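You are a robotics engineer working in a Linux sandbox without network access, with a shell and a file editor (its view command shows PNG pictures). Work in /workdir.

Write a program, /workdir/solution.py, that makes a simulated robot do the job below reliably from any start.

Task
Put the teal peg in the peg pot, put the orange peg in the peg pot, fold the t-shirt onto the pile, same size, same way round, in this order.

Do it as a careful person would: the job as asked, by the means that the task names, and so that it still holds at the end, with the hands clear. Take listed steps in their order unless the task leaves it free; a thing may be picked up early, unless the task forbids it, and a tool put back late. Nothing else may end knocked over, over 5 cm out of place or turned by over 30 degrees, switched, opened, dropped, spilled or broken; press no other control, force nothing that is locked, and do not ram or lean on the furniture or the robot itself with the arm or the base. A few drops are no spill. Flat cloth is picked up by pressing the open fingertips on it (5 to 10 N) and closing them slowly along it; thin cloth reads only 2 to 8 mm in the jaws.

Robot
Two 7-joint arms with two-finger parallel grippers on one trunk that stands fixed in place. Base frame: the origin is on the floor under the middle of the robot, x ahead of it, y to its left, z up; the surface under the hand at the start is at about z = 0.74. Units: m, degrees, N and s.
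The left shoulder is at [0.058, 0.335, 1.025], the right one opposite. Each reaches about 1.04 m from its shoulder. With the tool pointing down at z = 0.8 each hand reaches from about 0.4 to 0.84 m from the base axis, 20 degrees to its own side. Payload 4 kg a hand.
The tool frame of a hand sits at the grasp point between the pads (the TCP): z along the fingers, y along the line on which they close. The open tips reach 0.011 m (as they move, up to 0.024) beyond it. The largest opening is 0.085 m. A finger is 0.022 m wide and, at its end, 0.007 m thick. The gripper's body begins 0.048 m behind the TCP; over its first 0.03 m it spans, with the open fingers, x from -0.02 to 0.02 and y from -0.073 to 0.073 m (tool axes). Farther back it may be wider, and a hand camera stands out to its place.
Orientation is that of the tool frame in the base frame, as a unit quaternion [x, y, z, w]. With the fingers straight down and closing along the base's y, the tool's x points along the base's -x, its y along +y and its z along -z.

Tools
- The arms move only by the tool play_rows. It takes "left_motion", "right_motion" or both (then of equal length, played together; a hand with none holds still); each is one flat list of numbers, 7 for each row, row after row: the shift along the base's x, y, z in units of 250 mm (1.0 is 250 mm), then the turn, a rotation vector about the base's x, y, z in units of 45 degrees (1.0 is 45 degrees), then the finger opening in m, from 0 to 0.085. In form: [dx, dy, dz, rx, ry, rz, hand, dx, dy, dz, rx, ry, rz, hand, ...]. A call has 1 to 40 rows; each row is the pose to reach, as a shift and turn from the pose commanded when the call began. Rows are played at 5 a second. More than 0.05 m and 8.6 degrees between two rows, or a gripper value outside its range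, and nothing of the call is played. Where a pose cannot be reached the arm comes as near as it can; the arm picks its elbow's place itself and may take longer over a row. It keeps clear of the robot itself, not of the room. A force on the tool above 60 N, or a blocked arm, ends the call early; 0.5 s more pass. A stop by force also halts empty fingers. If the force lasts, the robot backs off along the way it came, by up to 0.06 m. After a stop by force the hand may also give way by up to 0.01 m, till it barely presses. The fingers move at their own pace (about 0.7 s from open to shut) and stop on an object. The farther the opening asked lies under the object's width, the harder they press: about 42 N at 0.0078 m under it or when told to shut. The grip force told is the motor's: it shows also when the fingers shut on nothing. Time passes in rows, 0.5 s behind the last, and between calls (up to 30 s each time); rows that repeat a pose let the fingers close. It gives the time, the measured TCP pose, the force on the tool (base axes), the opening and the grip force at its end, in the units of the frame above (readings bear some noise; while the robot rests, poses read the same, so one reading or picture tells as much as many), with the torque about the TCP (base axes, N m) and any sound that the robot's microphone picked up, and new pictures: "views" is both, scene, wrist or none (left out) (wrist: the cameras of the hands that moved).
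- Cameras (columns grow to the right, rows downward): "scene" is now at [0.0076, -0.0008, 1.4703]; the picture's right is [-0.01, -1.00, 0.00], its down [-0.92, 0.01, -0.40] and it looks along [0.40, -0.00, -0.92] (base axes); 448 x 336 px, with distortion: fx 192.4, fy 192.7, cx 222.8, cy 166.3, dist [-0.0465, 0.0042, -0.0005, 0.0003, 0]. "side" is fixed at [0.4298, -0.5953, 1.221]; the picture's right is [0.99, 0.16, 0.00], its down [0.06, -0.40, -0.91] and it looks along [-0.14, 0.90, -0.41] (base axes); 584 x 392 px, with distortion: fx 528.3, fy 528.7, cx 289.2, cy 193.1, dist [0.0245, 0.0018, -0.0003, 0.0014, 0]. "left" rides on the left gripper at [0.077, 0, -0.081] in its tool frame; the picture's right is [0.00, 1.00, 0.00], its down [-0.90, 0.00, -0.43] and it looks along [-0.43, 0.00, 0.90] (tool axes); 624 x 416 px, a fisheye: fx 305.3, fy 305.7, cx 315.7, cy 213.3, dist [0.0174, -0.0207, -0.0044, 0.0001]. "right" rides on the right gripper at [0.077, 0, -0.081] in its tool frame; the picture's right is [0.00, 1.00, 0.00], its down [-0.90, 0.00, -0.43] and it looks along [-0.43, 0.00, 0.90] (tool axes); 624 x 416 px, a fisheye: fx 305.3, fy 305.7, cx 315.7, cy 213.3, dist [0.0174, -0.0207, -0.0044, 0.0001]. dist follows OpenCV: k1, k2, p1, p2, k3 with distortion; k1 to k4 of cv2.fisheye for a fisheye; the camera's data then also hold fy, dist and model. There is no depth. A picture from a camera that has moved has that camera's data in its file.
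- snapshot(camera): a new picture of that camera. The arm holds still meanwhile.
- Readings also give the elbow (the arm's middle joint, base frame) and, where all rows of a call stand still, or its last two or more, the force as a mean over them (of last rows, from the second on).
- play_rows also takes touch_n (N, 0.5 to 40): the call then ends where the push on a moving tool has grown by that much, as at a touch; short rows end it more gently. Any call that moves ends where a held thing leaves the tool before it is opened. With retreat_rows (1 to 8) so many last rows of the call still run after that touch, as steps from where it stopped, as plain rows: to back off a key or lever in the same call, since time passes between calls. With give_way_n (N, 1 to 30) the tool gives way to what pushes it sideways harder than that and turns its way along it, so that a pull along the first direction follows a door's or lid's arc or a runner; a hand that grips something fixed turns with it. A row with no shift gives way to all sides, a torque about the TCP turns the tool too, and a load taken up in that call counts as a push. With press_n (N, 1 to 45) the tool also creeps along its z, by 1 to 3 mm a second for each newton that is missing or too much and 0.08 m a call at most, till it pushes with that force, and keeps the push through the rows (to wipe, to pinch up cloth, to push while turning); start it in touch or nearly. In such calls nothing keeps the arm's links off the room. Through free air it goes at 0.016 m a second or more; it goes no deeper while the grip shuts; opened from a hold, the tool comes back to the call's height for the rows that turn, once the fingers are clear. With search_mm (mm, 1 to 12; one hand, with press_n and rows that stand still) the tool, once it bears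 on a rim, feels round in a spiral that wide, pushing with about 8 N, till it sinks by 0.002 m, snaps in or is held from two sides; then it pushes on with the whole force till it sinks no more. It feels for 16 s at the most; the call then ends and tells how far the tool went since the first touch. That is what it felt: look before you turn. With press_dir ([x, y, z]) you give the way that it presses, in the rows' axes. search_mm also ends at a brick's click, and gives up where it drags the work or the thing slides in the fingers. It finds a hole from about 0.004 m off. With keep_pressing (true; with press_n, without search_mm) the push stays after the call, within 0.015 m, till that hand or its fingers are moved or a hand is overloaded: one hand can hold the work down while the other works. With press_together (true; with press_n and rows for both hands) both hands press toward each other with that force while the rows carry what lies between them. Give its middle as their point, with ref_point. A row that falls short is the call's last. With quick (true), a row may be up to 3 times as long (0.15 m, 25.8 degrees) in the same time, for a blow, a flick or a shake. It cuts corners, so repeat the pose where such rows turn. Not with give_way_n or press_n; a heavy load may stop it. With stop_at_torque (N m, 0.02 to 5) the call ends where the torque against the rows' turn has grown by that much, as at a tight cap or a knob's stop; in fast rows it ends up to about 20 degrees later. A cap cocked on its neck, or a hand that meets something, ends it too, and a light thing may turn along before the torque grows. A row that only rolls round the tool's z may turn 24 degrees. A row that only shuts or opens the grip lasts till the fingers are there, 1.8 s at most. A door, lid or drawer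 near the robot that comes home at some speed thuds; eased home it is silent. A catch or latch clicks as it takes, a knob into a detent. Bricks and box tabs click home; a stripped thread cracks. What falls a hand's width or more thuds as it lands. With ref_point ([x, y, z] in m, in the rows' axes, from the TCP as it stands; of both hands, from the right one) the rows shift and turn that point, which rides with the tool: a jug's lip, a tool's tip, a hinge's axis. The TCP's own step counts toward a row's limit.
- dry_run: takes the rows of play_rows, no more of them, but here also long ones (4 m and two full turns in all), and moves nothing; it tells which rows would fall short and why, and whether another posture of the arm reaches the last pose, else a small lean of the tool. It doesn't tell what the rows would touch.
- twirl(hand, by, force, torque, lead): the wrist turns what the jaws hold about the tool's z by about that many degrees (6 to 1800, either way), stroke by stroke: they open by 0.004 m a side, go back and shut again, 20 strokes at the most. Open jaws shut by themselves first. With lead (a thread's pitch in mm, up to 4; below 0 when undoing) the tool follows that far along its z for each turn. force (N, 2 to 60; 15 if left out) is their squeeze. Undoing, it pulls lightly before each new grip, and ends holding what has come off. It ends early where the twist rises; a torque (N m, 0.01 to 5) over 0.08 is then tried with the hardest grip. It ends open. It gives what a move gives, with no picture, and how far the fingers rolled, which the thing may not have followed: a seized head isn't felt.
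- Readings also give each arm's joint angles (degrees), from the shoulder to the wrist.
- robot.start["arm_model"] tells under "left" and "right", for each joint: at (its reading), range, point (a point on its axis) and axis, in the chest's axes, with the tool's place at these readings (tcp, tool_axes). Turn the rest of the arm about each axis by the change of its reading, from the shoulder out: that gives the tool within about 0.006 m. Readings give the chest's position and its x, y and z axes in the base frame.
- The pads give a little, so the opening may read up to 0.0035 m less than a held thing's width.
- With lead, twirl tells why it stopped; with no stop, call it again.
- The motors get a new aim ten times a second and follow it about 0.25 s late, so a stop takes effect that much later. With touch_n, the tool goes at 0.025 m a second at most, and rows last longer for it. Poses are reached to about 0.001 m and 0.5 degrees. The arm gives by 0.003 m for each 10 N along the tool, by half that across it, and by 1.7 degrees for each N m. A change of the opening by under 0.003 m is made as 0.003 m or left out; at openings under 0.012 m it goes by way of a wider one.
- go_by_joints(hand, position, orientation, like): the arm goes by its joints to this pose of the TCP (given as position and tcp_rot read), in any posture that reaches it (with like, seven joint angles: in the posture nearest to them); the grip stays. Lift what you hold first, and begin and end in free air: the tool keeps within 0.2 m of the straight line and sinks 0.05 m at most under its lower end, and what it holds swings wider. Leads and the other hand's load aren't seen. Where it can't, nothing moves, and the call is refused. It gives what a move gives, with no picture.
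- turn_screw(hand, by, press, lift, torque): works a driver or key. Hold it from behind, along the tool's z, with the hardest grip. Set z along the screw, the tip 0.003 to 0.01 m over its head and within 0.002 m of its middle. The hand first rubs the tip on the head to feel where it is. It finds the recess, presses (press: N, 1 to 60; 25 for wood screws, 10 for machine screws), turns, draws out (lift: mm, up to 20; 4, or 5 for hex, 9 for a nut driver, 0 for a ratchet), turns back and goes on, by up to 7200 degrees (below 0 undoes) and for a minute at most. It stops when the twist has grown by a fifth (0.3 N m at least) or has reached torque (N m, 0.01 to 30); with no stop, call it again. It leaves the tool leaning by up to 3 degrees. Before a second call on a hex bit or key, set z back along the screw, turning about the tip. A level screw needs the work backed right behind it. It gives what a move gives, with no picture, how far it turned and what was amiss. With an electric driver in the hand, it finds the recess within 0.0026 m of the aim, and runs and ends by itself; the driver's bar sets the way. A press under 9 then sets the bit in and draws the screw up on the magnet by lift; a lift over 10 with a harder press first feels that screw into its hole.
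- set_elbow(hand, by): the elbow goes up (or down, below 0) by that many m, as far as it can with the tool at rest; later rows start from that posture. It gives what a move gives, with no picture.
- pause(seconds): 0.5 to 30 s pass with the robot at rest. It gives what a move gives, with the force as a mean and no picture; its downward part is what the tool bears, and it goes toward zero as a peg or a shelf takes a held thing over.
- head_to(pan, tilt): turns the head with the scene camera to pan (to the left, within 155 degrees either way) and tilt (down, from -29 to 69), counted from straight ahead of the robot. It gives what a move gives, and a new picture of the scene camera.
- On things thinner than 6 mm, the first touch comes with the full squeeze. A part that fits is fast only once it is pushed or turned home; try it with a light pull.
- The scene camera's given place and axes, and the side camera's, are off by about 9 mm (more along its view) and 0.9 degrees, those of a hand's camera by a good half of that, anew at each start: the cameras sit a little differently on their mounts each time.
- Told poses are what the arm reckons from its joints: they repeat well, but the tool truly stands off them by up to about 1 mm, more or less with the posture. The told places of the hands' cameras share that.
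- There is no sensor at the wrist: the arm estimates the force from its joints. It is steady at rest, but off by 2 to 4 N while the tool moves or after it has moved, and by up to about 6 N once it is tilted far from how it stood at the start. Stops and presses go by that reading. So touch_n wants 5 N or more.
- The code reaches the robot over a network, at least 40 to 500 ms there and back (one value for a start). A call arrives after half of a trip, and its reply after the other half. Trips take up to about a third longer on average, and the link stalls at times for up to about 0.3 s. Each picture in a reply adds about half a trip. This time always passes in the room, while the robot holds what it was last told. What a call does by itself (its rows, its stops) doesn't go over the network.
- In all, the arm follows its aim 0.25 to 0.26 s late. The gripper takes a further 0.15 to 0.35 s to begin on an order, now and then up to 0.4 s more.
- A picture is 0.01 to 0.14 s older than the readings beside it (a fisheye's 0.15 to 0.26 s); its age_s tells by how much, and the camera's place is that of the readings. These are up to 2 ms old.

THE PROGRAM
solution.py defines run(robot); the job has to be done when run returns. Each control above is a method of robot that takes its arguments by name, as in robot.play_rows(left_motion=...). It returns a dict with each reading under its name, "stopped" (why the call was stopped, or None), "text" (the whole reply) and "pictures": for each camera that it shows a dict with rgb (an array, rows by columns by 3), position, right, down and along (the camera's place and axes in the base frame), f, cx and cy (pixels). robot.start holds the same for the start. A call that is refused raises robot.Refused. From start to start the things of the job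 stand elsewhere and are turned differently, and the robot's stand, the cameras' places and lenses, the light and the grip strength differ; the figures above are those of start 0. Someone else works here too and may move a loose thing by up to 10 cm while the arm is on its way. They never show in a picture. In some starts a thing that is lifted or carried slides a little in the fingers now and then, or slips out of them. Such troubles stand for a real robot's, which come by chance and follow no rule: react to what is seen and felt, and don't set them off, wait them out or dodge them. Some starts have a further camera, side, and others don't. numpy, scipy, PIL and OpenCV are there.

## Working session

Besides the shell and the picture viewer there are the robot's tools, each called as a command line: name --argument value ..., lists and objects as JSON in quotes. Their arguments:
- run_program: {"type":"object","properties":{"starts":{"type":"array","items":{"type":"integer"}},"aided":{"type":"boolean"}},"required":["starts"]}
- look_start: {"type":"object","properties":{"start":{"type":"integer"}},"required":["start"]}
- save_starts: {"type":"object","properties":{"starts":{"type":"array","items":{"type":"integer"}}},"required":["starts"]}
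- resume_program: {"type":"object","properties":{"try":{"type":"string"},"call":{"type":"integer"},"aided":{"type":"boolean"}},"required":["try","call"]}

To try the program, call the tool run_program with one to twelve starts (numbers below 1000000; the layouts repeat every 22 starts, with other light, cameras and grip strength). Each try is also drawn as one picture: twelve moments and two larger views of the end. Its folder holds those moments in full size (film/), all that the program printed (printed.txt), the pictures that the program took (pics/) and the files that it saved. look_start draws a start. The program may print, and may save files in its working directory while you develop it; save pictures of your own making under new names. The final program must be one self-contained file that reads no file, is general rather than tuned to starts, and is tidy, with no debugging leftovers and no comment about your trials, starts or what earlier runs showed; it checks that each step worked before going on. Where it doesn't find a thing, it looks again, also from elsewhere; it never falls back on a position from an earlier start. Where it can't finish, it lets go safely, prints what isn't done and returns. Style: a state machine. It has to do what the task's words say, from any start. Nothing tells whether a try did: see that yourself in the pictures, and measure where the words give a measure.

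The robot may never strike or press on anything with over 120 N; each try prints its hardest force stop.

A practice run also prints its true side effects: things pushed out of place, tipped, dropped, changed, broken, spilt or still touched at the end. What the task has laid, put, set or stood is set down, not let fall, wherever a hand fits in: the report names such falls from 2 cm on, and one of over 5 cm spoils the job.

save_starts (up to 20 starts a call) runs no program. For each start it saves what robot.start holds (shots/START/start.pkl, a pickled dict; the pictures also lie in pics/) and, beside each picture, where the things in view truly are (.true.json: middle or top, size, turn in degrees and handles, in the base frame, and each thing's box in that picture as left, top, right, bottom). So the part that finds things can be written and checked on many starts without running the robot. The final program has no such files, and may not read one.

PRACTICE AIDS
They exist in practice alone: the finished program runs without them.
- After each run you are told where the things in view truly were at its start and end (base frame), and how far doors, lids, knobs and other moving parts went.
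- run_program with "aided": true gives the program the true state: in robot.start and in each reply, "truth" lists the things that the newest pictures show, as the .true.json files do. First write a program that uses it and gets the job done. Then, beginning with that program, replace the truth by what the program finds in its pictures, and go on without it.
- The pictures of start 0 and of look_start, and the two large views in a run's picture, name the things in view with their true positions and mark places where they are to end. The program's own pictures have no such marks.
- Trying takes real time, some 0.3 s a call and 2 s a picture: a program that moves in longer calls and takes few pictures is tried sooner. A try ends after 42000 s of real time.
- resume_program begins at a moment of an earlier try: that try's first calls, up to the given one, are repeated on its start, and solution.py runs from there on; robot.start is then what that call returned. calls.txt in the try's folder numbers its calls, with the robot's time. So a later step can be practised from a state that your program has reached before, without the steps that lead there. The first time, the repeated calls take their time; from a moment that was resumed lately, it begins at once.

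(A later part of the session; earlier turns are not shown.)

```bash
cd /workdir && cat src/10_motion.py; ls dev
```

```text
# ---------------------------------------------------------------- motion

HANDS = ("left", "right")
SIDE = {"left": 1.0, "right": -1.0}
OTHER = {"left": "right", "right": "left"}
UPPER_ARM, FOREARM, HAND_LENGTH = 0.4207, 0.3144, 0.3095
WRIST_REACH, WRIST_ROLL = 0.712, 135
FINGER_WIDTH, FINGER_THICKNESS = 0.022, 0.007
OPEN = 0.085
UP = np.array([0.0, 0.0, 1.0])
UPRIGHT = np.zeros(2)


def unit(degrees):
    return np.array([math.cos(math.radians(degrees)), math.sin(math.radians(degrees))])


def heading(v):
    return math.degrees(math.atan2(v[1], v[0]))


def wrap(angle, period=360.0):
    return (angle + period / 2) % period - period / 2


def at(xy, z):
    return np.array([xy[0], xy[1], z], float)


def both(make):
    return {hand: make(hand) for hand in HANDS}


def tip_reach(opening):
    """How far the fingertips stand out beyond the TCP; the fingers swing on links."""
    return math.sqrt(0.0575 ** 2 - (opening / 2 - 0.0055) ** 2) - 0.033


TIPS = UP * tip_reach(0.0)


@dataclass(frozen=True, eq=False)
class Pose:
    """A tool pose. The fingers point down, then lean by |lean| degrees toward `lean`.

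    yaw turns the tool about the vertical: the camera sits toward yaw + 180 degrees
    and the jaws close along yaw + 90 degrees. It is not wrapped, as the wrist isn't endless.
    """
    pos: np.ndarray
    yaw: float
    lean: np.ndarray
    grip: float

    @classmethod
    def bringing(cls, carried, point, yaw, lean, grip):
        """The pose that brings `carried`, a point of the tool frame, to `point`."""
        pose = cls(np.array(point, float), yaw, np.array(lean, float), grip)
        return pose.moved(-pose.rot.apply(carried))

    @property
    def rot(self):
        tilt = Rot.from_rotvec([self.lean[1], -self.lean[0], 0.0], degrees=True)
        return tilt * Rot.from_euler("z", self.yaw, degrees=True) * Rot.from_quat([0, 1, 0, 0])

    @property
    def fingers(self):
        return self.rot.apply(UP)

    @property
    def tips(self):
        return self.pos + self.rot.apply(TIPS)

    def but(self, **changes):
        return replace(self, **changes)

    def moved(self, shift):
        return replace(self, pos=self.pos + shift)

    def toward(self, other, t):
        return Pose(self.pos + (other.pos - self.pos) * t, self.yaw + (other.yaw - self.yaw) * t,
                    self.lean + (other.lean - self.lean) * t, self.grip + (other.grip - self.grip) * t)


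class Arms:
    """Moves the hands through poses and keeps track of what they were told."""

    REST = np.array([0.35, 0.52, 1.06])
    REST_JOINTS = [-32.0, 6.0, 0.0, 98.0, 0.0, 76.0, 0.0]

    def __init__(self, robot):
        self.robot = robot
        self.reading = robot.start
        chest = np.array(robot.start["chest position"])
        self.shoulder = both(lambda hand: chest + robot.start["arm_model"][hand]["point"][1])
        self.pose = both(self.guessed)
        self.pose = both(self.measured)

    def joints(self, hand):
        return self.reading[hand + "_joint angles"]

    def width(self, hand):
        return self.reading[hand + "_gripper_width"]

    def push(self, hand):
        """How hard the hand bears down."""
        return self.reading[hand + "_wrist_force"][2]

    def is_shut(self, hand):
        return self.pose[hand].grip == 0

    def guessed(self, hand):
        """A first pose, whose yaw tells by the wrist's joint which way round the wrist is wound."""
        pos = np.array(self.reading[hand + "_position"])
        return Pose(pos, self.easy_yaw(hand, pos) - SIDE[hand] * self.joints(hand)[6], UPRIGHT, OPEN)

    def measured(self, hand):
        rot = Rot.from_quat(self.reading[hand + "_tcp_rot"])
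        fingers = rot.apply(UP)
        lean = unit(heading(fingers)) * math.degrees(math.acos(np.clip(-fingers[2], -1, 1)))
        upright = Rot.from_rotvec([-lean[1], lean[0], 0.0], degrees=True) * rot
        told = self.pose[hand]
        yaw = told.yaw + wrap(heading(upright.apply([-1, 0, 0])) - told.yaw)
        return Pose(np.array(self.reading[hand + "_position"]), yaw, lean, told.grip)

    def nearest(self, point):
        return min(HANDS, key=lambda hand: np.linalg.norm(point[:2] - self.shoulder[hand][:2]))

    def bearing(self, hand, point):
        return heading(np.asarray(point)[:2] - self.shoulder[hand][:2])

    def easy_yaw(self, hand, point):
        """The yaw that has the wrist in the middle of its roll."""
        return 180 + self.bearing(hand, point)

    def yaw_closing(self, hand, point, closing, like=None):
        """A yaw within the wrist's roll whose jaws close along that heading, as near to `like` as can be."""
        easy = self.easy_yaw(hand, point)
        nearest = easy + wrap(closing - 90 - easy, 180)
        yaws = [yaw for yaw in (nearest, nearest - 180, nearest + 180) if abs(yaw - easy) <= WRIST_ROLL]
        return min(yaws, key=lambda yaw: abs(yaw - (easy if like is None else like)))

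    def reaches(self, hand, pose):
        """Whether the wrist is within the arm's span and need not bend past its stop."""
        wrist = pose.pos - HAND_LENGTH * pose.fingers - self.shoulder[hand]
        span = np.linalg.norm(wrist)
        if not 0.28 < span <= WRIST_REACH:
            return False
        crook = math.acos((FOREARM ** 2 + span ** 2 - UPPER_ARM ** 2) / (2 * FOREARM * span))
        slope = math.asin(wrist[2] / span) - crook
        forearm = at(unit(heading(wrist)) * math.cos(slope), math.sin(slope))
        return forearm @ pose.fingers > math.cos(math.radians(100))

    def reaching(self, hand, point, yaw, grip, lean=UPRIGHT, carried=TIPS):
        """The pose with the fingertips at point, leaning along the arm as far as the reach asks."""
        out, easy = unit(self.bearing(hand, point)), self.easy_yaw(hand, point)
        yaw = np.clip(yaw, easy - WRIST_ROLL, easy + WRIST_ROLL)
        for extra in sorted(range(-30, 80, 2), key=abs):
            pose = Pose.bringing(carried, point, yaw, lean + out * extra, grip)
            if self.reaches(hand, pose):
                return pose
        raise Stuck(f"the {hand} hand can't reach {np.round(point, 2)}")

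    def raised(self, height, poses):
        """These poses, that much higher."""
        return {hand: self.reaching(hand, pose.tips + UP * height, pose.yaw, pose.grip, pose.lean)
                for hand, pose in poses.items()}

    def rising(self, hands, level):
        """The way straight up from where these hands are, toward that level."""
        return {hand: self.raised(np.clip(level - self.pose[hand].pos[2], 0, 0.12), {hand: self.pose[hand]})[hand]
                for hand in hands}

    def standing(self, hand, point, yaw, opening, lean=UPRIGHT):
        """The pose with both open fingertips on the level of point.

        It leans across the jaws only, and turns from yaw where the reach asks for more than that.
        """
        slack = self.easy_yaw(hand, point) - yaw
        for turn in range(0, WRIST_ROLL + 1, 5):
            turned = yaw + np.clip(slack, -turn, turn)
            for tilt in sorted(range(-46 - turn // 4, 35, 2), key=lambda tilt: abs(tilt - lean @ unit(turned))):
                corner = UP * FINGER_WIDTH / 2 * abs(math.sin(math.radians(tilt)))
                pose = Pose.bringing(UP * tip_reach(opening), point + corner, turned, unit(turned) * tilt, opening)
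                if self.reaches(hand, pose):
                    return pose
        raise Stuck(f"the {hand} hand can't reach {np.round(point, 2)}")

    def resting(self, hand):
        pos = self.REST * [1, SIDE[hand], 1]
        return Pose(pos, self.easy_yaw(hand, pos), UPRIGHT, 0.0 if self.is_shut(hand) else OPEN)

    def rest(self, *hands):
        """Draws hands up and aside, and brings their arms into the posture with the elbow up."""
        for hand in hands:
            if self.wound_up(hand) and self.pose[hand].pos[2] > 0.95:
                self.unwind(hand)
        self.move(self.rising(hands, 1.0), {hand: self.resting(hand) for hand in hands})
        for hand in hands:
            if self.wound_up(hand):
                self.unwind(hand)

    def make_way_for(self, hand):
        if np.linalg.norm(self.pose[OTHER[hand]].pos - self.resting(OTHER[hand]).pos) > 0.02:
            self.rest(OTHER[hand])

    def wound_up(self, hand):
        """Whether the upper arm or the wrist has rolled far from its middle."""
        return abs(self.joints(hand)[2]) > 45 or abs(self.joints(hand)[6]) > 125

    def unwind(self, hand):
        pose = self.resting(hand)
        try:
            self.reading = self.robot.go_by_joints(hand=hand, position=pose.pos.tolist(),
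                                                   orientation=pose.rot.as_quat().tolist(), like=self.REST_JOINTS)
        except self.robot.Refused:
            return
        self.pose[hand] = pose.but(grip=self.pose[hand].grip)
        self.pose[hand] = self.measured(hand)

    def move(self, *stations, step=0.045, views=None, **options):
        """Goes through stations ({hand: Pose}, optionally with "step") and tells whether it got to the last."""
        hands = [hand for hand in HANDS if any(hand in station for station in stations)]
        now = {hand: self.pose[hand] for hand in hands}
        path = []
        for station in stations:
            goal = {hand: station.get(hand, now[hand]) for hand in hands}
            count = max(self.rows_between(now[hand], goal[hand], station.get("step", step)) for hand in hands)
            path += [{hand: now[hand].toward(goal[hand], k / count) for hand in hands} for k in range(1, count + 1)]
            now = goal
        for first in range(0, len(path), 40):
            if views and first + 40 >= len(path):
                options["views"] = views
            if not self.play(path[first:first + 40], dict(options)):
                return False
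        return True

    @staticmethod
    def rows_between(a, b, step):
        turn = math.hypot(np.linalg.norm(b.lean - a.lean), b.yaw - a.yaw) + np.linalg.norm(b.lean - a.lean) * 0.4
        return max(1, math.ceil(np.linalg.norm(b.pos - a.pos) / step), math.ceil(turn / 8.2))

    def play(self, path, options):
        for hand in path[0]:
            origin, rows = self.pose[hand], []
            back = origin.rot.inv()
            for station in path:
                pose = station[hand]
                rows += [*((pose.pos - origin.pos) / 0.25), *((pose.rot * back).as_rotvec(degrees=True) / 45),
                         min(max(pose.grip, 0.0), OPEN)]
            options[hand + "_motion"] = [round(float(value), 6) for value in rows]
        self.reading = self.robot.play_rows(**options)
        self.pose.update(path[-1])
        arrived = not self.reading["stopped"] and "out of reach" not in self.reading["text"] and all(
            np.linalg.norm(pose.pos - self.reading[hand + "_position"]) < 0.015 for hand, pose in path[-1].items())
        if not arrived:
            for hand in path[-1]:
                self.pose[hand] = self.measured(hand)
        return arrived
across.py
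allpics.py
base.py
big.py
bites.py
build.sh
buildx.sh
cache.py
cal.py
cal2.py
collect.py
comp.py
cross.py
dbg.py
e1.py
e2.py
e3.py
ed.py
ends.py
ev.py
exp.py
fake.py
fake2.py
fake2_old.py
fake3.py
fakeres.py
fan.py
fin.py
final.py
flat.py
flat2.py
folds.py
folds2.py
foot.py
hmap.py
kin.py
leans.py
lens.py
lib.py
looks.py
mont.py
neck.py
neck3.py
neck4.py
nudge.py
pegs_only.py
pins.py
plan.py
prep.py
prepost.py
ready.py
reg.py
reg2.py
resfoot.py
scoops.py
seq.py
sf.py
shear.py
shrink.py
sides.py
sleeves.py
strips.py
tables.py
tables2.py
tints.py
tints2.py
tops.py
tops0.py
v1.py
v2.py
v3.py
var.py
vis.py
vw.py
x.py
xf.py
xf2.py
xf3.py
xgrip.py
xv.py
```

```bash
cd /workdir && cat src/30_things.py src/40_scene.py
```

```text
# ---------------------------------------------------------------- the things on the table

PEGS = ("teal", "orange")
CLOTH = TABLE + 0.004
NEAREST_WORK = 0.31
PEG_LENGTH, PEG_WIDTH, PEG_MIDDLE = 0.076, 0.022, TABLE + 0.013
POT_FLOOR, POT_RIM = TABLE + 0.010, TABLE + 0.046
MAT_TOP = TABLE + 0.006
PILE_SIDE, PILE_TOP = TABLE + 0.042, TABLE + 0.051
PILE_BOARD = 0.02


def find_table(photo):
    """The table's top; its frame looks from the front edge to the back."""
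    patches = photo.outlines("wood", TABLE, join=3, trim=7)
    if not patches or patches[0].area < 0.25:
        return None
    hull = cv2.convexHull(patches[0].polygon)[:, 0].astype(float)
    ring = cv2.approxPolyDP(hull.astype(np.float32), 0.012, True)[:, 0].astype(float)
    sides = [(a, b) for a, b in zip(ring, np.roll(ring, -1, axis=0))
             if unit(heading(b - a) + 90) @ a > 0]
    if not sides:
        return None
    a, b = max(sides, key=lambda side: np.linalg.norm(side[1] - side[0]))
    return patches[0].box(heading(b - a) + 90)


def patches_in(photo, colour, height, region, but=None, **shaping):
    """The patches of a colour whose middles lie in one box and well clear of another."""
    return [outline for outline in photo.outlines(colour, height, **shaping)
            if region.distance(outline.centre) < 0 and (but is None or but.distance(outline.centre) > 0.03)]


def spot(photo, colour, height, region, least_area, but=None):
    patches = patches_in(photo, colour, height, region, but)
    return patches[0] if patches and patches[0].area > least_area else None


def find_peg(photo, colour, table):
    for outline in patches_in(photo, colour, PEG_MIDDLE, table, join=7, trim=2):
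        box = outline.box(outline.long_axis())
        if not outline.hidden.any() and abs(box.length - PEG_LENGTH) < 0.016 and 0.012 < box.width < 0.04:
            return box
    return None


def find_pot(photo, table, pile):
    outline = spot(photo, "red", POT_RIM, table, 0.006, pile)
    return outline.tightest_box() if outline and not outline.hidden.any() else None


def find_mat(photo, table):
    patches = patches_in(photo, "slate", MAT_TOP, table, join=3, trim=5)
    return patches[0].tightest_box() if patches and patches[0].area > 0.004 else None


def find_pile(photo, table):
    """The pile's top shirt; its frame looks toward the collar, which lies away from the print."""
    outline = spot(photo, "blue", PILE_SIDE, table, 0.02)
    if outline is None or outline.hidden.any():
        return None
    box = outline.tightest_box()
    prints = [patch for patch in photo.outlines("red", PILE_TOP) if box.distance(patch.centre) < -0.02]
    if not prints:
        return None
    turn = 180 if box.frame.local(prints[0].centre)[0] > 0 else 0
    return Box(Frame(box.centre, wrap(box.frame.angle + turn)), box.length, box.width)


def find_shirt(photos, centre, height):
    """The outline of the yellow cloth about centre, from pictures that may each show a part of it."""
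    cell, half = 0.0015, 260
    points = level_grid(centre, half * cell, 2 * half + 1, height)
    clear = np.array([photo.shows(photo.clear, points) for photo in photos])
    yellow = np.array([photo.shows(photo.mask("yellow"), points) for photo in photos]) & clear
    mask = (yellow.any(axis=0) & (yellow | ~clear).all(axis=0)).astype(np.uint8)
    mask = cv2.morphologyEx(cv2.morphologyEx(mask, cv2.MORPH_CLOSE, disc(5)), cv2.MORPH_OPEN, disc(3))
    found = trace(mask, clear.any(axis=0), lambda cells: centre + (cells - half) * cell)
    return found[0] if found and found[0].area > 0.01 else None


def farthest_corners(outline, across):
    """Where to grip the two corners that lie farthest apart, best along `across`."""
    hull = cv2.convexHull(outline.polygon, returnPoints=False)[:, 0]
    points = outline.points[hull]
    inward = ndimage.uniform_filter1d(outline.points, 81, axis=0, mode="wrap")[hull] - points
    sharpness = np.linalg.norm(inward, axis=1)
    spans = points[:, None] - points
    score = np.linalg.norm(spans, axis=-1) + 0.15 * spans @ across + 0.7 * (sharpness[:, None] + sharpness)
    pair = np.unravel_index(score.argmax(), score.shape)
    return {hand: beside_corner(outline, hull[index], inward[index]) for hand, index in zip(HANDS, pair)}


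def beside_corner(outline, index, inward):
    """A frame on the straighter edge of a corner of the cloth, a little way from it, that looks into the cloth."""
    corner = outline.points[index]
    edges = [outline.points.take(index + way * np.arange(8, 80), axis=0, mode="wrap") for way in (1, -1)]
    edge = min(edges, key=lambda edge: np.linalg.svd(edge - edge.mean(axis=0), compute_uv=False)[1])[:50]
    line = Frame(edge.mean(axis=0), heading(edge[25:].mean(axis=0) - edge[:25].mean(axis=0)))
    return Frame(line.point(line.local(corner)[0] + 0.023, 0), line.angle + 90 * np.sign(line.left @ inward))


class Spread:
    """Cloth that lies spread out, measured in a frame that looks along it from its near end."""

    def __init__(self, outline, frame):
        self.outline = outline
        self.frame = Frame(frame.point(frame.local(outline.points)[:, 0].min(), 0), frame.angle)
        self.local = self.frame.local(outline.points)
        self.length, self.span = np.ptp(self.local, axis=0)

    def extreme(self, way, ahead=(-1, 1), left=(-1, 1)):
        """The point (ahead, left) that lies farthest along `way` within those bounds."""
        inside = ((self.local >= [ahead[0], left[0]]) & (self.local <= [ahead[1], left[1]])).all(axis=1)
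        return self.local[np.where(inside, self.local @ way, self.local @ way - 10).argmax()]

    def side(self, sign, ahead):
        """How far out the left (+1) or right (-1) edge lies at that distance from the near end."""
        return sign * self.extreme([0, sign], ahead=(ahead - 0.003, ahead + 0.003))[1]

    def end(self, sign, left):
        """Where the far (+1) or near (-1) end lies at that distance from the middle line."""
        return self.extreme([sign, 0], left=(left - 0.003, left + 0.003))[0]

    def beyond(self, ahead):
        """The part of it that lies farther than that from the near end."""
        kept = self.local[:, 0] > ahead
        return Spread(Outline(self.outline.points[kept], self.outline.hidden[kept]), self.frame)

    def centred(self, first, last):
        """Measured anew from the line midway between its sides, taken over that share of its length."""
        spread = self
        for _ in range(2):
            ahead = np.linspace(first, last, 15) * spread.length
            middle = [(spread.side(1, a) - spread.side(-1, a)) / 2 for a in ahead]
            slope = np.clip(stats.siegelslopes(middle, ahead)[0], -0.15, 0.15)
            offset = np.median(middle - slope * ahead)
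            frame = Frame(spread.frame.point(0, offset), spread.frame.angle + math.degrees(math.atan(slope)))
            spread = Spread(self.outline, frame)
        return spread

    @cached_property
    def collar(self):
        """How far to the left the collar lies, or None if its two corners don't stand out from the near end."""
        lefts = np.arange(-0.13, 0.13, 0.002)
        ends = [self.end(-1, left) for left in lefts]
        probes = np.array([-0.023, -0.004, 0, 0.004, 0.021])

        def standing_out(middle, half):
            corners = []
            for sign in (1, -1):
                inside, *corner, outside = np.interp(middle + sign * (half + probes), lefts, ends)
                corners.append((inside + outside) / 2 - min(corner))
            return (min(corners) + np.mean(corners)) / 2

        score, middle = max((standing_out(middle, half), middle)
                            for middle in np.arange(-0.04, 0.04, 0.001) for half in (0.045, 0.051, 0.057, 0.063))
        return middle if score > 0.0063 else None

    @property
    def neck(self):
        return self.collar or 0.0

    def shoulders_out(self):
        """Whether both shoulders slope away from the neck no more than they are cut to."""
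        return all(self.end(-1, self.neck + left) < 0.08 for left in (0.115, -0.115))

    def shoulder(self, sign, distance):
        """The frame that looks into the cloth from the left (+1) or right (-1) shoulder, that far from the neck."""
        neck = np.array([self.end(-1, self.neck), self.neck])
        spokes = self.local - neck
        spoke = spokes[(abs(np.linalg.norm(spokes, axis=1) - distance) + (sign * spokes[:, 1] < 0)).argmin()]
        return Frame(self.frame.point(*neck + spoke), self.frame.angle + heading(spoke) - sign * 83)

    def through_neck(self):
        """Measured anew from the line that runs from the collar through the middle of the body."""
        neck, belly = self.frame.point(0, self.neck), self.frame.point(0.8 * self.length, 0)
        return Spread(self.outline, Frame(neck, self.frame.angle + wrap(heading(belly - neck) - self.frame.angle)))

    def flank(self, sign, ahead, turn):
        """The frame on the left (+1) or right (-1) edge, that far from the near end and turned that far inward."""
        return Frame(self.frame.point(ahead, sign * self.side(sign, ahead)), self.frame.angle - sign * turn)

    def edge(self, sign, through, skew=0):
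        """The frame that looks in from the left (+1) or right (-1) edge, along a line through a point."""
        turned = Spread(self.outline, Frame(through, self.frame.angle + skew))
        ahead = turned.frame.local(through)[0]
        return Frame(turned.frame.point(ahead, sign * turned.side(sign, ahead)), turned.frame.angle - 90 * sign)

    def width(self, first, last):
        ahead = np.linspace(first, last, 15) * self.length
        return np.median([self.side(1, a) + self.side(-1, a) for a in ahead])


# ---------------------------------------------------------------- looking about

CAMERA = np.array([0.077, 0.0, -0.081])
# Lines of sight in the tool frame: through the middle of what the fingers leave clear, and between their tips.
CLEAR_SIGHT, PAST_FINGERTIPS = Rot.from_euler("y", [[-10], [-40]], degrees=True).apply(UP)


class Scene:
    """Looks for the things with the head and the hands, and keeps where they were last seen."""

    def __init__(self, robot, arms):
        self.robot, self.arms = robot, arms
        under_hands = (arms.pose["left"].pos + arms.pose["right"].pos)[:2] / 2
        table = level_grid(under_hands + 0.15 * unit(heading(under_hands)), 0.28, 45, TABLE)
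        self.wood = {camera: Photo(robot.start["pictures"][camera]).wood_tint(table)
                     for camera in ("scene", *HANDS)}
        self.offset = both(lambda hand: np.zeros(3))
        self.clarity = both(lambda hand: 0.15)
        self.table = self.pot = self.mat = self.pile = None
        self.roughly = {}
        self.photos = []

    def photo(self, hand):
        """The hand's newest picture; its fingertips serve to correct the camera's place."""
        picture, pose = self.arms.reading["pictures"][hand], self.arms.measured(hand)
        opening = min(self.arms.width(hand), OPEN)
        if opening > 0.035 and self.clarity[hand] < 0.3:
            offset, clarity = mount_offset(picture, pose, opening)
            if clarity > self.clarity[hand]:
                self.offset[hand], self.clarity[hand] = offset, clarity
        fingertips = pose.pos + pose.rot.apply([FINGER_WIDTH / 2, 0, tip_reach(opening)])
        return Photo(picture, self.wood[hand], self.offset[hand], fingertips)

    def viewpoint(self, hand, point, distance, yaw=None, grip=OPEN, sight=CLEAR_SIGHT):
        """The pose whose camera has point at that distance along a line of sight."""
        yaw = self.arms.easy_yaw(hand, point) if yaw is None else yaw
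        return self.arms.reaching(hand, point, yaw, grip, carried=CAMERA + distance * sight)

    def look(self, poses):
        """Rises to these poses and gives their pictures."""
        arms = self.arms
        if not arms.move(arms.rising(poses, 0.92), poses, poses, views="wrist") and not arms.reading["pictures"]:
            arms.move({hand: arms.pose[hand] for hand in poses}, views="wrist")
        self.photos = [self.photo(hand) for hand in poses]
        return self.photos

    def calibrate(self, hand):
        """Shows a hand's camera its fingertips against the middle of the table, till they stand out clearly."""
        self.arms.make_way_for(hand)
        for ahead in (0.0, 0.1, -0.1):
            point = at(self.table.frame.point(ahead, 0), TABLE)
            with suppress(Stuck):
                self.look({hand: self.viewpoint(hand, point, 0.3, sight=PAST_FINGERTIPS)})
            if self.clarity[hand] > 0.25:
                break

    def head_photo(self, pan, tilt):
        return Photo(self.robot.head_to(pan=pan, tilt=tilt)["pictures"]["scene"], self.wood["scene"])

    def overview(self):
        """With the arms at rest, notes roughly where everything is."""
        self.arms.rest(*HANDS)
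        self.table = self.table or find_table(Photo(self.robot.start["pictures"]["scene"], self.wood["scene"]))
        for pan in (heading(self.table.centre) if self.table else 0, 0, 40, -40):
            photo = self.head_photo(pan, 52)
            table = find_table(photo)
            if table:
                break
        else:
            raise Stuck("no table is in sight")
        self.table = table
        pile = spot(photo, "blue", PILE_SIDE, table, 0.01)
        beside = pile and pile.tightest_box()
        found = {"pile": pile, "pot": spot(photo, "red", POT_RIM, table, 0.004, beside),
                 "mat": find_mat(photo, table), "shirt": spot(photo, "yellow", TABLE + 0.02, table, 0.01),
                 "teal": spot(photo, "teal", PEG_MIDDLE, table, 0.0001, beside),
                 "orange": spot(photo, "orange", PEG_MIDDLE, table, 0.0001, beside)}
        self.roughly.update({name: outline.centre for name, outline in found.items() if outline})

    def search(self, name, height, distance, find, hand=None, grip=OPEN):
        """Looks closely where a thing was last seen; failing that, with the head and by the other things."""
        for attempt in range(3):
            if attempt:
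                self.overview()
            names = [name, "pot", "mat", "shirt"] if attempt or name not in self.roughly else [name]
            for place in [self.roughly[other] for other in dict.fromkeys(names) if other in self.roughly]:
                thing = self.close_in(hand or self.arms.nearest(place), name, at(place, height), distance, find, grip)
                if thing:
                    return thing
        raise Stuck(f"the {name} can't be found")

    def close_in(self, hand, name, point, distance, find, grip=OPEN):
        """Finds a thing about point, if need be from higher up, and measures it from straight above."""
        self.arms.make_way_for(hand)
        farther = 0.0
        for _ in range(4):
            photo, = self.look({hand: self.viewpoint(hand, point, distance + farther, grip=grip)})
            thing = find(photo)
            if thing:
                self.roughly[name] = thing.centre
                if not farther and np.linalg.norm(thing.centre - point[:2]) < 0.3 * distance:
                    break
                point, farther = at(thing.centre, point[2]), 0.0
            elif farther:
                break
            else:
                farther = 0.14
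        return thing

    def peg(self, colour, hand):
        return self.search(colour, PEG_MIDDLE, 0.24, lambda photo: find_peg(photo, colour, self.table), hand)

    def look_at_pot(self, hand=None, grip=OPEN):
        self.pot = self.search("pot", POT_RIM, 0.26, lambda photo: find_pot(photo, self.table, self.pile), hand, grip)

    def pegs_in_pot(self):
        """Where the pegs that are in the pot lie, by their colours."""
        self.look_at_pot()
        found = {colour: spot(self.photos[0], colour, POT_FLOOR + 0.008, self.pot, 0.0002) for colour in PEGS}
        return {colour: outline.centre for colour, outline in found.items() if outline}

    def look_at_mat(self):
        """The mat under the pot is no obstacle, but a step that spoils a pinch."""
        place = self.roughly.get("mat", self.pot.centre)
        self.mat = self.close_in(self.arms.nearest(place), "mat", at(place, MAT_TOP), 0.36,
                                 lambda photo: find_mat(photo, self.table)) or self.pot

    def look_at_pile(self):
        self.pile = self.search("pile", PILE_TOP, 0.36, lambda photo: find_pile(photo, self.table))

    def heap(self):
        def find(photo):
            outline = find_shirt([photo], photo.ground([[photo.data["cx"], photo.data["cy"] * 0.6]], TABLE)[0], CLOTH)
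            return outline if outline and not outline.hidden.any() else None
        return self.search("shirt", CLOTH, 0.36, find)

    def spread(self, frame, length):
        """The shirt that lies about `length` long in that frame; each hand looks at its own side of it."""
        for farther in (0.0, 0.06, 0.06):
            centre = frame.point(length / 2, 0)
            photos = self.look(both(lambda hand: self.viewpoint(
                hand, at(frame.point(length / 2, SIDE[hand] * 0.135), CLOTH), 0.36 + farther,
                frame.angle + 180 + 90 * SIDE[hand])))
            outline = find_shirt(photos, centre, CLOTH) or self.heap()
            self.roughly["shirt"] = outline.centre
            if not outline.hidden.any():
                break
            frame = Frame(frame.origin + outline.centre - centre, frame.angle)
        return Spread(outline, frame)

    def print_shows(self, outline):
        """Whether the newest pictures show the print, which is on the shirt's front, within that outline."""
        return any(patch.area > 0.0001 and outline.holds(patch.centre)
                   for photo in self.photos for patch in photo.outlines("blue", CLOTH, trim=3))

    def on_pile(self):
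        """The outline of the folded shirt, seen from above the pile."""
        hand = self.arms.nearest(self.pile.centre)
        self.arms.make_way_for(hand)
        photos = self.look({hand: self.viewpoint(hand, at(self.pile.centre, PILE_TOP), 0.38)})
        return find_shirt(photos, self.pile.centre, PILE_TOP + 0.012)

    def level(self, point):
        """The height of what cloth lies on at point."""
        for box, top in ((self.pile, PILE_TOP), (self.mat, MAT_TOP)):
            if box and box.distance(point) < 0:
                return top
        return TABLE

    def lane(self, room):
        """The frame, looking away from the robot, that best leaves room for discs (ahead, left, radius)."""
        room = np.array([(ahead, share * left, radius)
                         for ahead, left, radius in room for share in np.linspace(-1, 1, 6)])
        ahead, left = np.meshgrid(np.arange(0.03, 0.3, 0.01) - self.table.length / 2, np.arange(-0.4, 0.4, 0.005))
        origins = self.table.frame.point(ahead.ravel(), left.ravel())
        lanes = []
        for turn in range(-15, 16, 3):
            angle = self.table.frame.angle + turn
            points = origins[:, None] + Frame(np.zeros(2), angle).point(room[:, 0], room[:, 1])
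            gap = np.minimum(self.pot.distance(points), self.pile.distance(points) - PILE_BOARD) - room[:, 2]
            reach = np.max([np.linalg.norm(points - self.arms.shoulder[hand][:2], axis=-1) for hand in HANDS], axis=0)
            cost = (400 * np.maximum(0.03 - gap, 0).max(axis=1) ** 2
                    + 2.0 * np.maximum(0.02 - self.mat.distance(points), 0).max(axis=1)
                    + 10 * np.maximum(self.table.distance(points) + 0.02, 0).max(axis=1)
                    + 10 * np.maximum(NEAREST_WORK - origins[:, 0], 0)
                    + reach.max(axis=1) + 0.006 * abs(turn))
            lanes.append((cost.min(), Frame(origins[cost.argmin()], angle)))
        return min(lanes, key=lambda lane: lane[0])[1]
```

```bash
cd /workdir && python - <<'E'
import re
for n in (263,265,264):
    L=[l.split() for l in open(f'runs/034_start{n}/calls.txt')]
    t=[float(l[1]) for l in L]
    print(n,' '.join(f"{l[0]}:{'' if l[3]=='play_rows' else l[3][:2]}{b-a:.1f}" for l,a,b in zip(L[1:],t,t[1:])))
    print()
E
ls runs/034_start263/film; cat runs/034_start263/pics/099_left.json; ls runs/034_start265/pics | grep png | tr '\n' ' '
```

```text
263 2:go7.4 3:1.1 4:he1.5 5:5.4 6:4.0 7:3.8 8:4.0 9:3.6 10:2.8 11:4.1 12:1.9 13:1.4 14:1.4 15:3.8 16:3.2 17:1.4 18:1.5 19:1.8 20:2.1 21:2.9 22:2.0 23:1.4 24:1.4 25:2.4 26:3.3 27:1.3 28:1.4 29:1.8 30:2.0 31:3.5 32:5.6 33:1.1 34:6.0 35:4.3 36:3.4 37:1.5 38:2.2 39:2.7 40:7.2 41:1.2 42:6.0 43:3.4 44:4.1 45:2.6 46:6.1 47:5.9 48:1.1 49:1.8 50:3.7 51:4.0 52:2.7 53:4.4 54:6.9 55:1.2 56:1.7 57:5.0 58:4.6 59:2.3 60:6.6 61:3.0 62:4.9 63:1.2 64:2.6 65:1.0 66:3.8 67:1.1 68:2.6 69:3.9 70:2.4 71:2.4 72:4.9 73:go8.0 74:1.2 75:4.4 76:1.2 77:2.3 78:2.3 79:5.3 80:1.2 81:2.4 82:2.4 83:2.8 84:1.6 85:1.4 86:5.3 87:go7.9 88:1.2 89:4.3 90:1.3 91:2.5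 92:3.0 93:5.3 94:1.2 95:2.4 96:3.4 97:2.3 98:1.6 99:1.4 100:4.4 101:go7.9 102:1.2 103:4.5 104:1.2 105:2.5 106:2.7 107:6.0 108:1.2 109:2.4 110:3.2 111:2.0 112:1.5 113:1.5 114:4.2 115:go8.1 116:1.1 117:4.4 118:1.1 119:2.6 120:2.3 121:5.5 122:1.2 123:2.4 124:1.7 125:1.2 126:1.5 127:1.5 128:6.5 129:4.9 130:go3.1 131:4.6 132:1.1 133:2.6 134:2.0 135:5.4 136:1.2 137:2.3 138:1.2 139:1.0 140:1.5 141:1.4 142:1.0 143:5.4 144:5.1 145:4.5 146:1.2 147:2.6 148:2.5 149:5.6 150:1.2 151:2.6 152:3.9 153:4.9 154:3.1 155:5.6 156:7.5 157:1.2 158:2.7 159:3.7 160:2.4 161:6.2 162:go6.8 163:1.2 164:4.0 165:4.1 166:1.2 167:3.3 168:2.4 169:1.2 170:3.0 171:4.9 172:2.2 173:3.3 174:4.8 175:go4.0 176:2.6 177:2.4 178:1.1 179:2.8 180:2.3 181:2.4 182:2.8 183:2.4 184:1.1 185:2.8 186:2.4 187:2.4 188:2.5 189:go4.8 190:1.1 191:3.0 192:3.6

265 2:go8.0 3:1.2 4:he1.5 5:4.4 6:4.2 7:2.9 8:4.8 9:3.5 10:2.5 11:3.3 12:2.2 13:1.6 14:1.4 15:2.2 16:3.3 17:1.2 18:1.5 19:2.2 20:3.0 21:2.4 22:2.0 23:1.6 24:1.4 25:3.0 26:3.2 27:1.2 28:1.4 29:2.3 30:2.0 31:3.6 32:3.6 33:4.3 34:1.2 35:6.0 36:3.0 37:3.6 38:1.6 39:2.2 40:6.6 41:7.1 42:1.3 43:6.0 44:3.8 45:4.0 46:2.7 47:6.2 48:7.1 49:1.2 50:1.8 51:4.5 52:3.8 53:2.2 54:5.8 55:go7.9 56:1.2 57:4.5 58:1.2 59:2.7 60:2.3 61:4.5 62:1.2 63:2.5 64:3.3 65:3.0 66:2.6 67:4.8 68:3.4 69:go3.4 70:5.4 71:1.2 72:2.4 73:2.0 74:4.0 75:1.2 76:2.4 77:3.4 78:2.4 79:2.4 80:4.9 81:6.2 82:1.3 83:2.8 84:3.7 85:2.5 86:6.2 87:4.9 88:3.0 89:5.0 90:1.2 91:2.8 92:4.2 93:2.2 94:2.7 95:6.2 96:2.6 97:3.0 98:3.8 99:3.8

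264 2:go7.6 3:1.1 4:he1.3 5:4.2 6:4.2 7:1.4 8:4.2 9:3.3 10:2.0 11:2.0 12:1.8 13:1.3 14:1.6 15:1.3 16:2.1 17:1.4 18:2.2 19:1.7 20:1.2 21:1.1 22:2.2 23:2.8 24:1.1 25:1.3 26:1.6 27:1.8 28:2.3 29:1.8 30:1.3 31:1.2 32:1.7 33:3.0 34:1.1 35:1.3 36:1.6 37:1.6 38:2.7 39:3.2 40:4.1 41:1.0 42:5.7 43:2.6 44:3.3 45:1.2 46:1.1 47:5.4 48:6.6 49:1.0 50:1.3 51:3.2 52:3.5 53:2.0 54:5.9 55:6.9 56:1.0 57:5.8 58:4.3 59:3.5 60:2.2 61:5.5 62:4.6 63:1.0 64:1.5 65:3.6 66:3.7 67:2.1 68:3.8 69:6.9 70:0.9 71:5.9 72:4.3 73:4.1 74:1.9 75:6.3 76:go7.3 77:1.0 78:4.3 79:1.0 80:2.1 81:2.1 82:4.0 83:0.9 84:2.1 85:3.0 86:2.2 87:2.1 88:4.6 89:3.7 90:4.5 91:1.0 92:2.1 93:2.0 94:4.5 95:0.9 96:2.2 97:3.1 98:2.9 99:2.1 100:4.6 101:6.2 102:1.0 103:3.0 104:3.4 105:2.5 106:5.8 107:3.5 108:3.1 109:3.9 110:0.9 111:3.1 112:4.7 113:2.0 114:2.7 115:5.9 116:3.0 117:go3.6 118:1.0 119:2.5 120:3.0

00_0s.png
01_24s.png
02_55s.png
03_81s.png
04_109s.png
05_137s.png
06_189s.png
07_239s.png
08_306s.png
09_386s.png
10_480s.png
11_593s.png
{"position": [0.6123, 0.4581, 1.0957], "right": [1.0, 0.0113, -0.0007], "down": [0.0105, -0.8972, 0.4415], "along": [0.0044, -0.4415, -0.8973], "f": 305.3, "cx": 315.7, "cy": 213.3, "fy": 305.7, "dist": [0.0174, -0.0207, -0.0044, 0.0001], "model": "fisheye", "age_s": 0.224}000_left.png 000_right.png 000_scene.png 000_side.png 006_scene.png 007_right.png 008_right.png 011_left.png 013_left.png 014_left.png 027_left.png 028_left.png 040_left.png 041_left.png 044_right.png 056_left.png 056_right.png 067_left.png 067_right.png 077_left.png 077_right.png 093_left.png 093_right.png 109_left.png 109_right.png 116_left.png 116_right.png 119_right.png 128_right.png 131_left.png 
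```

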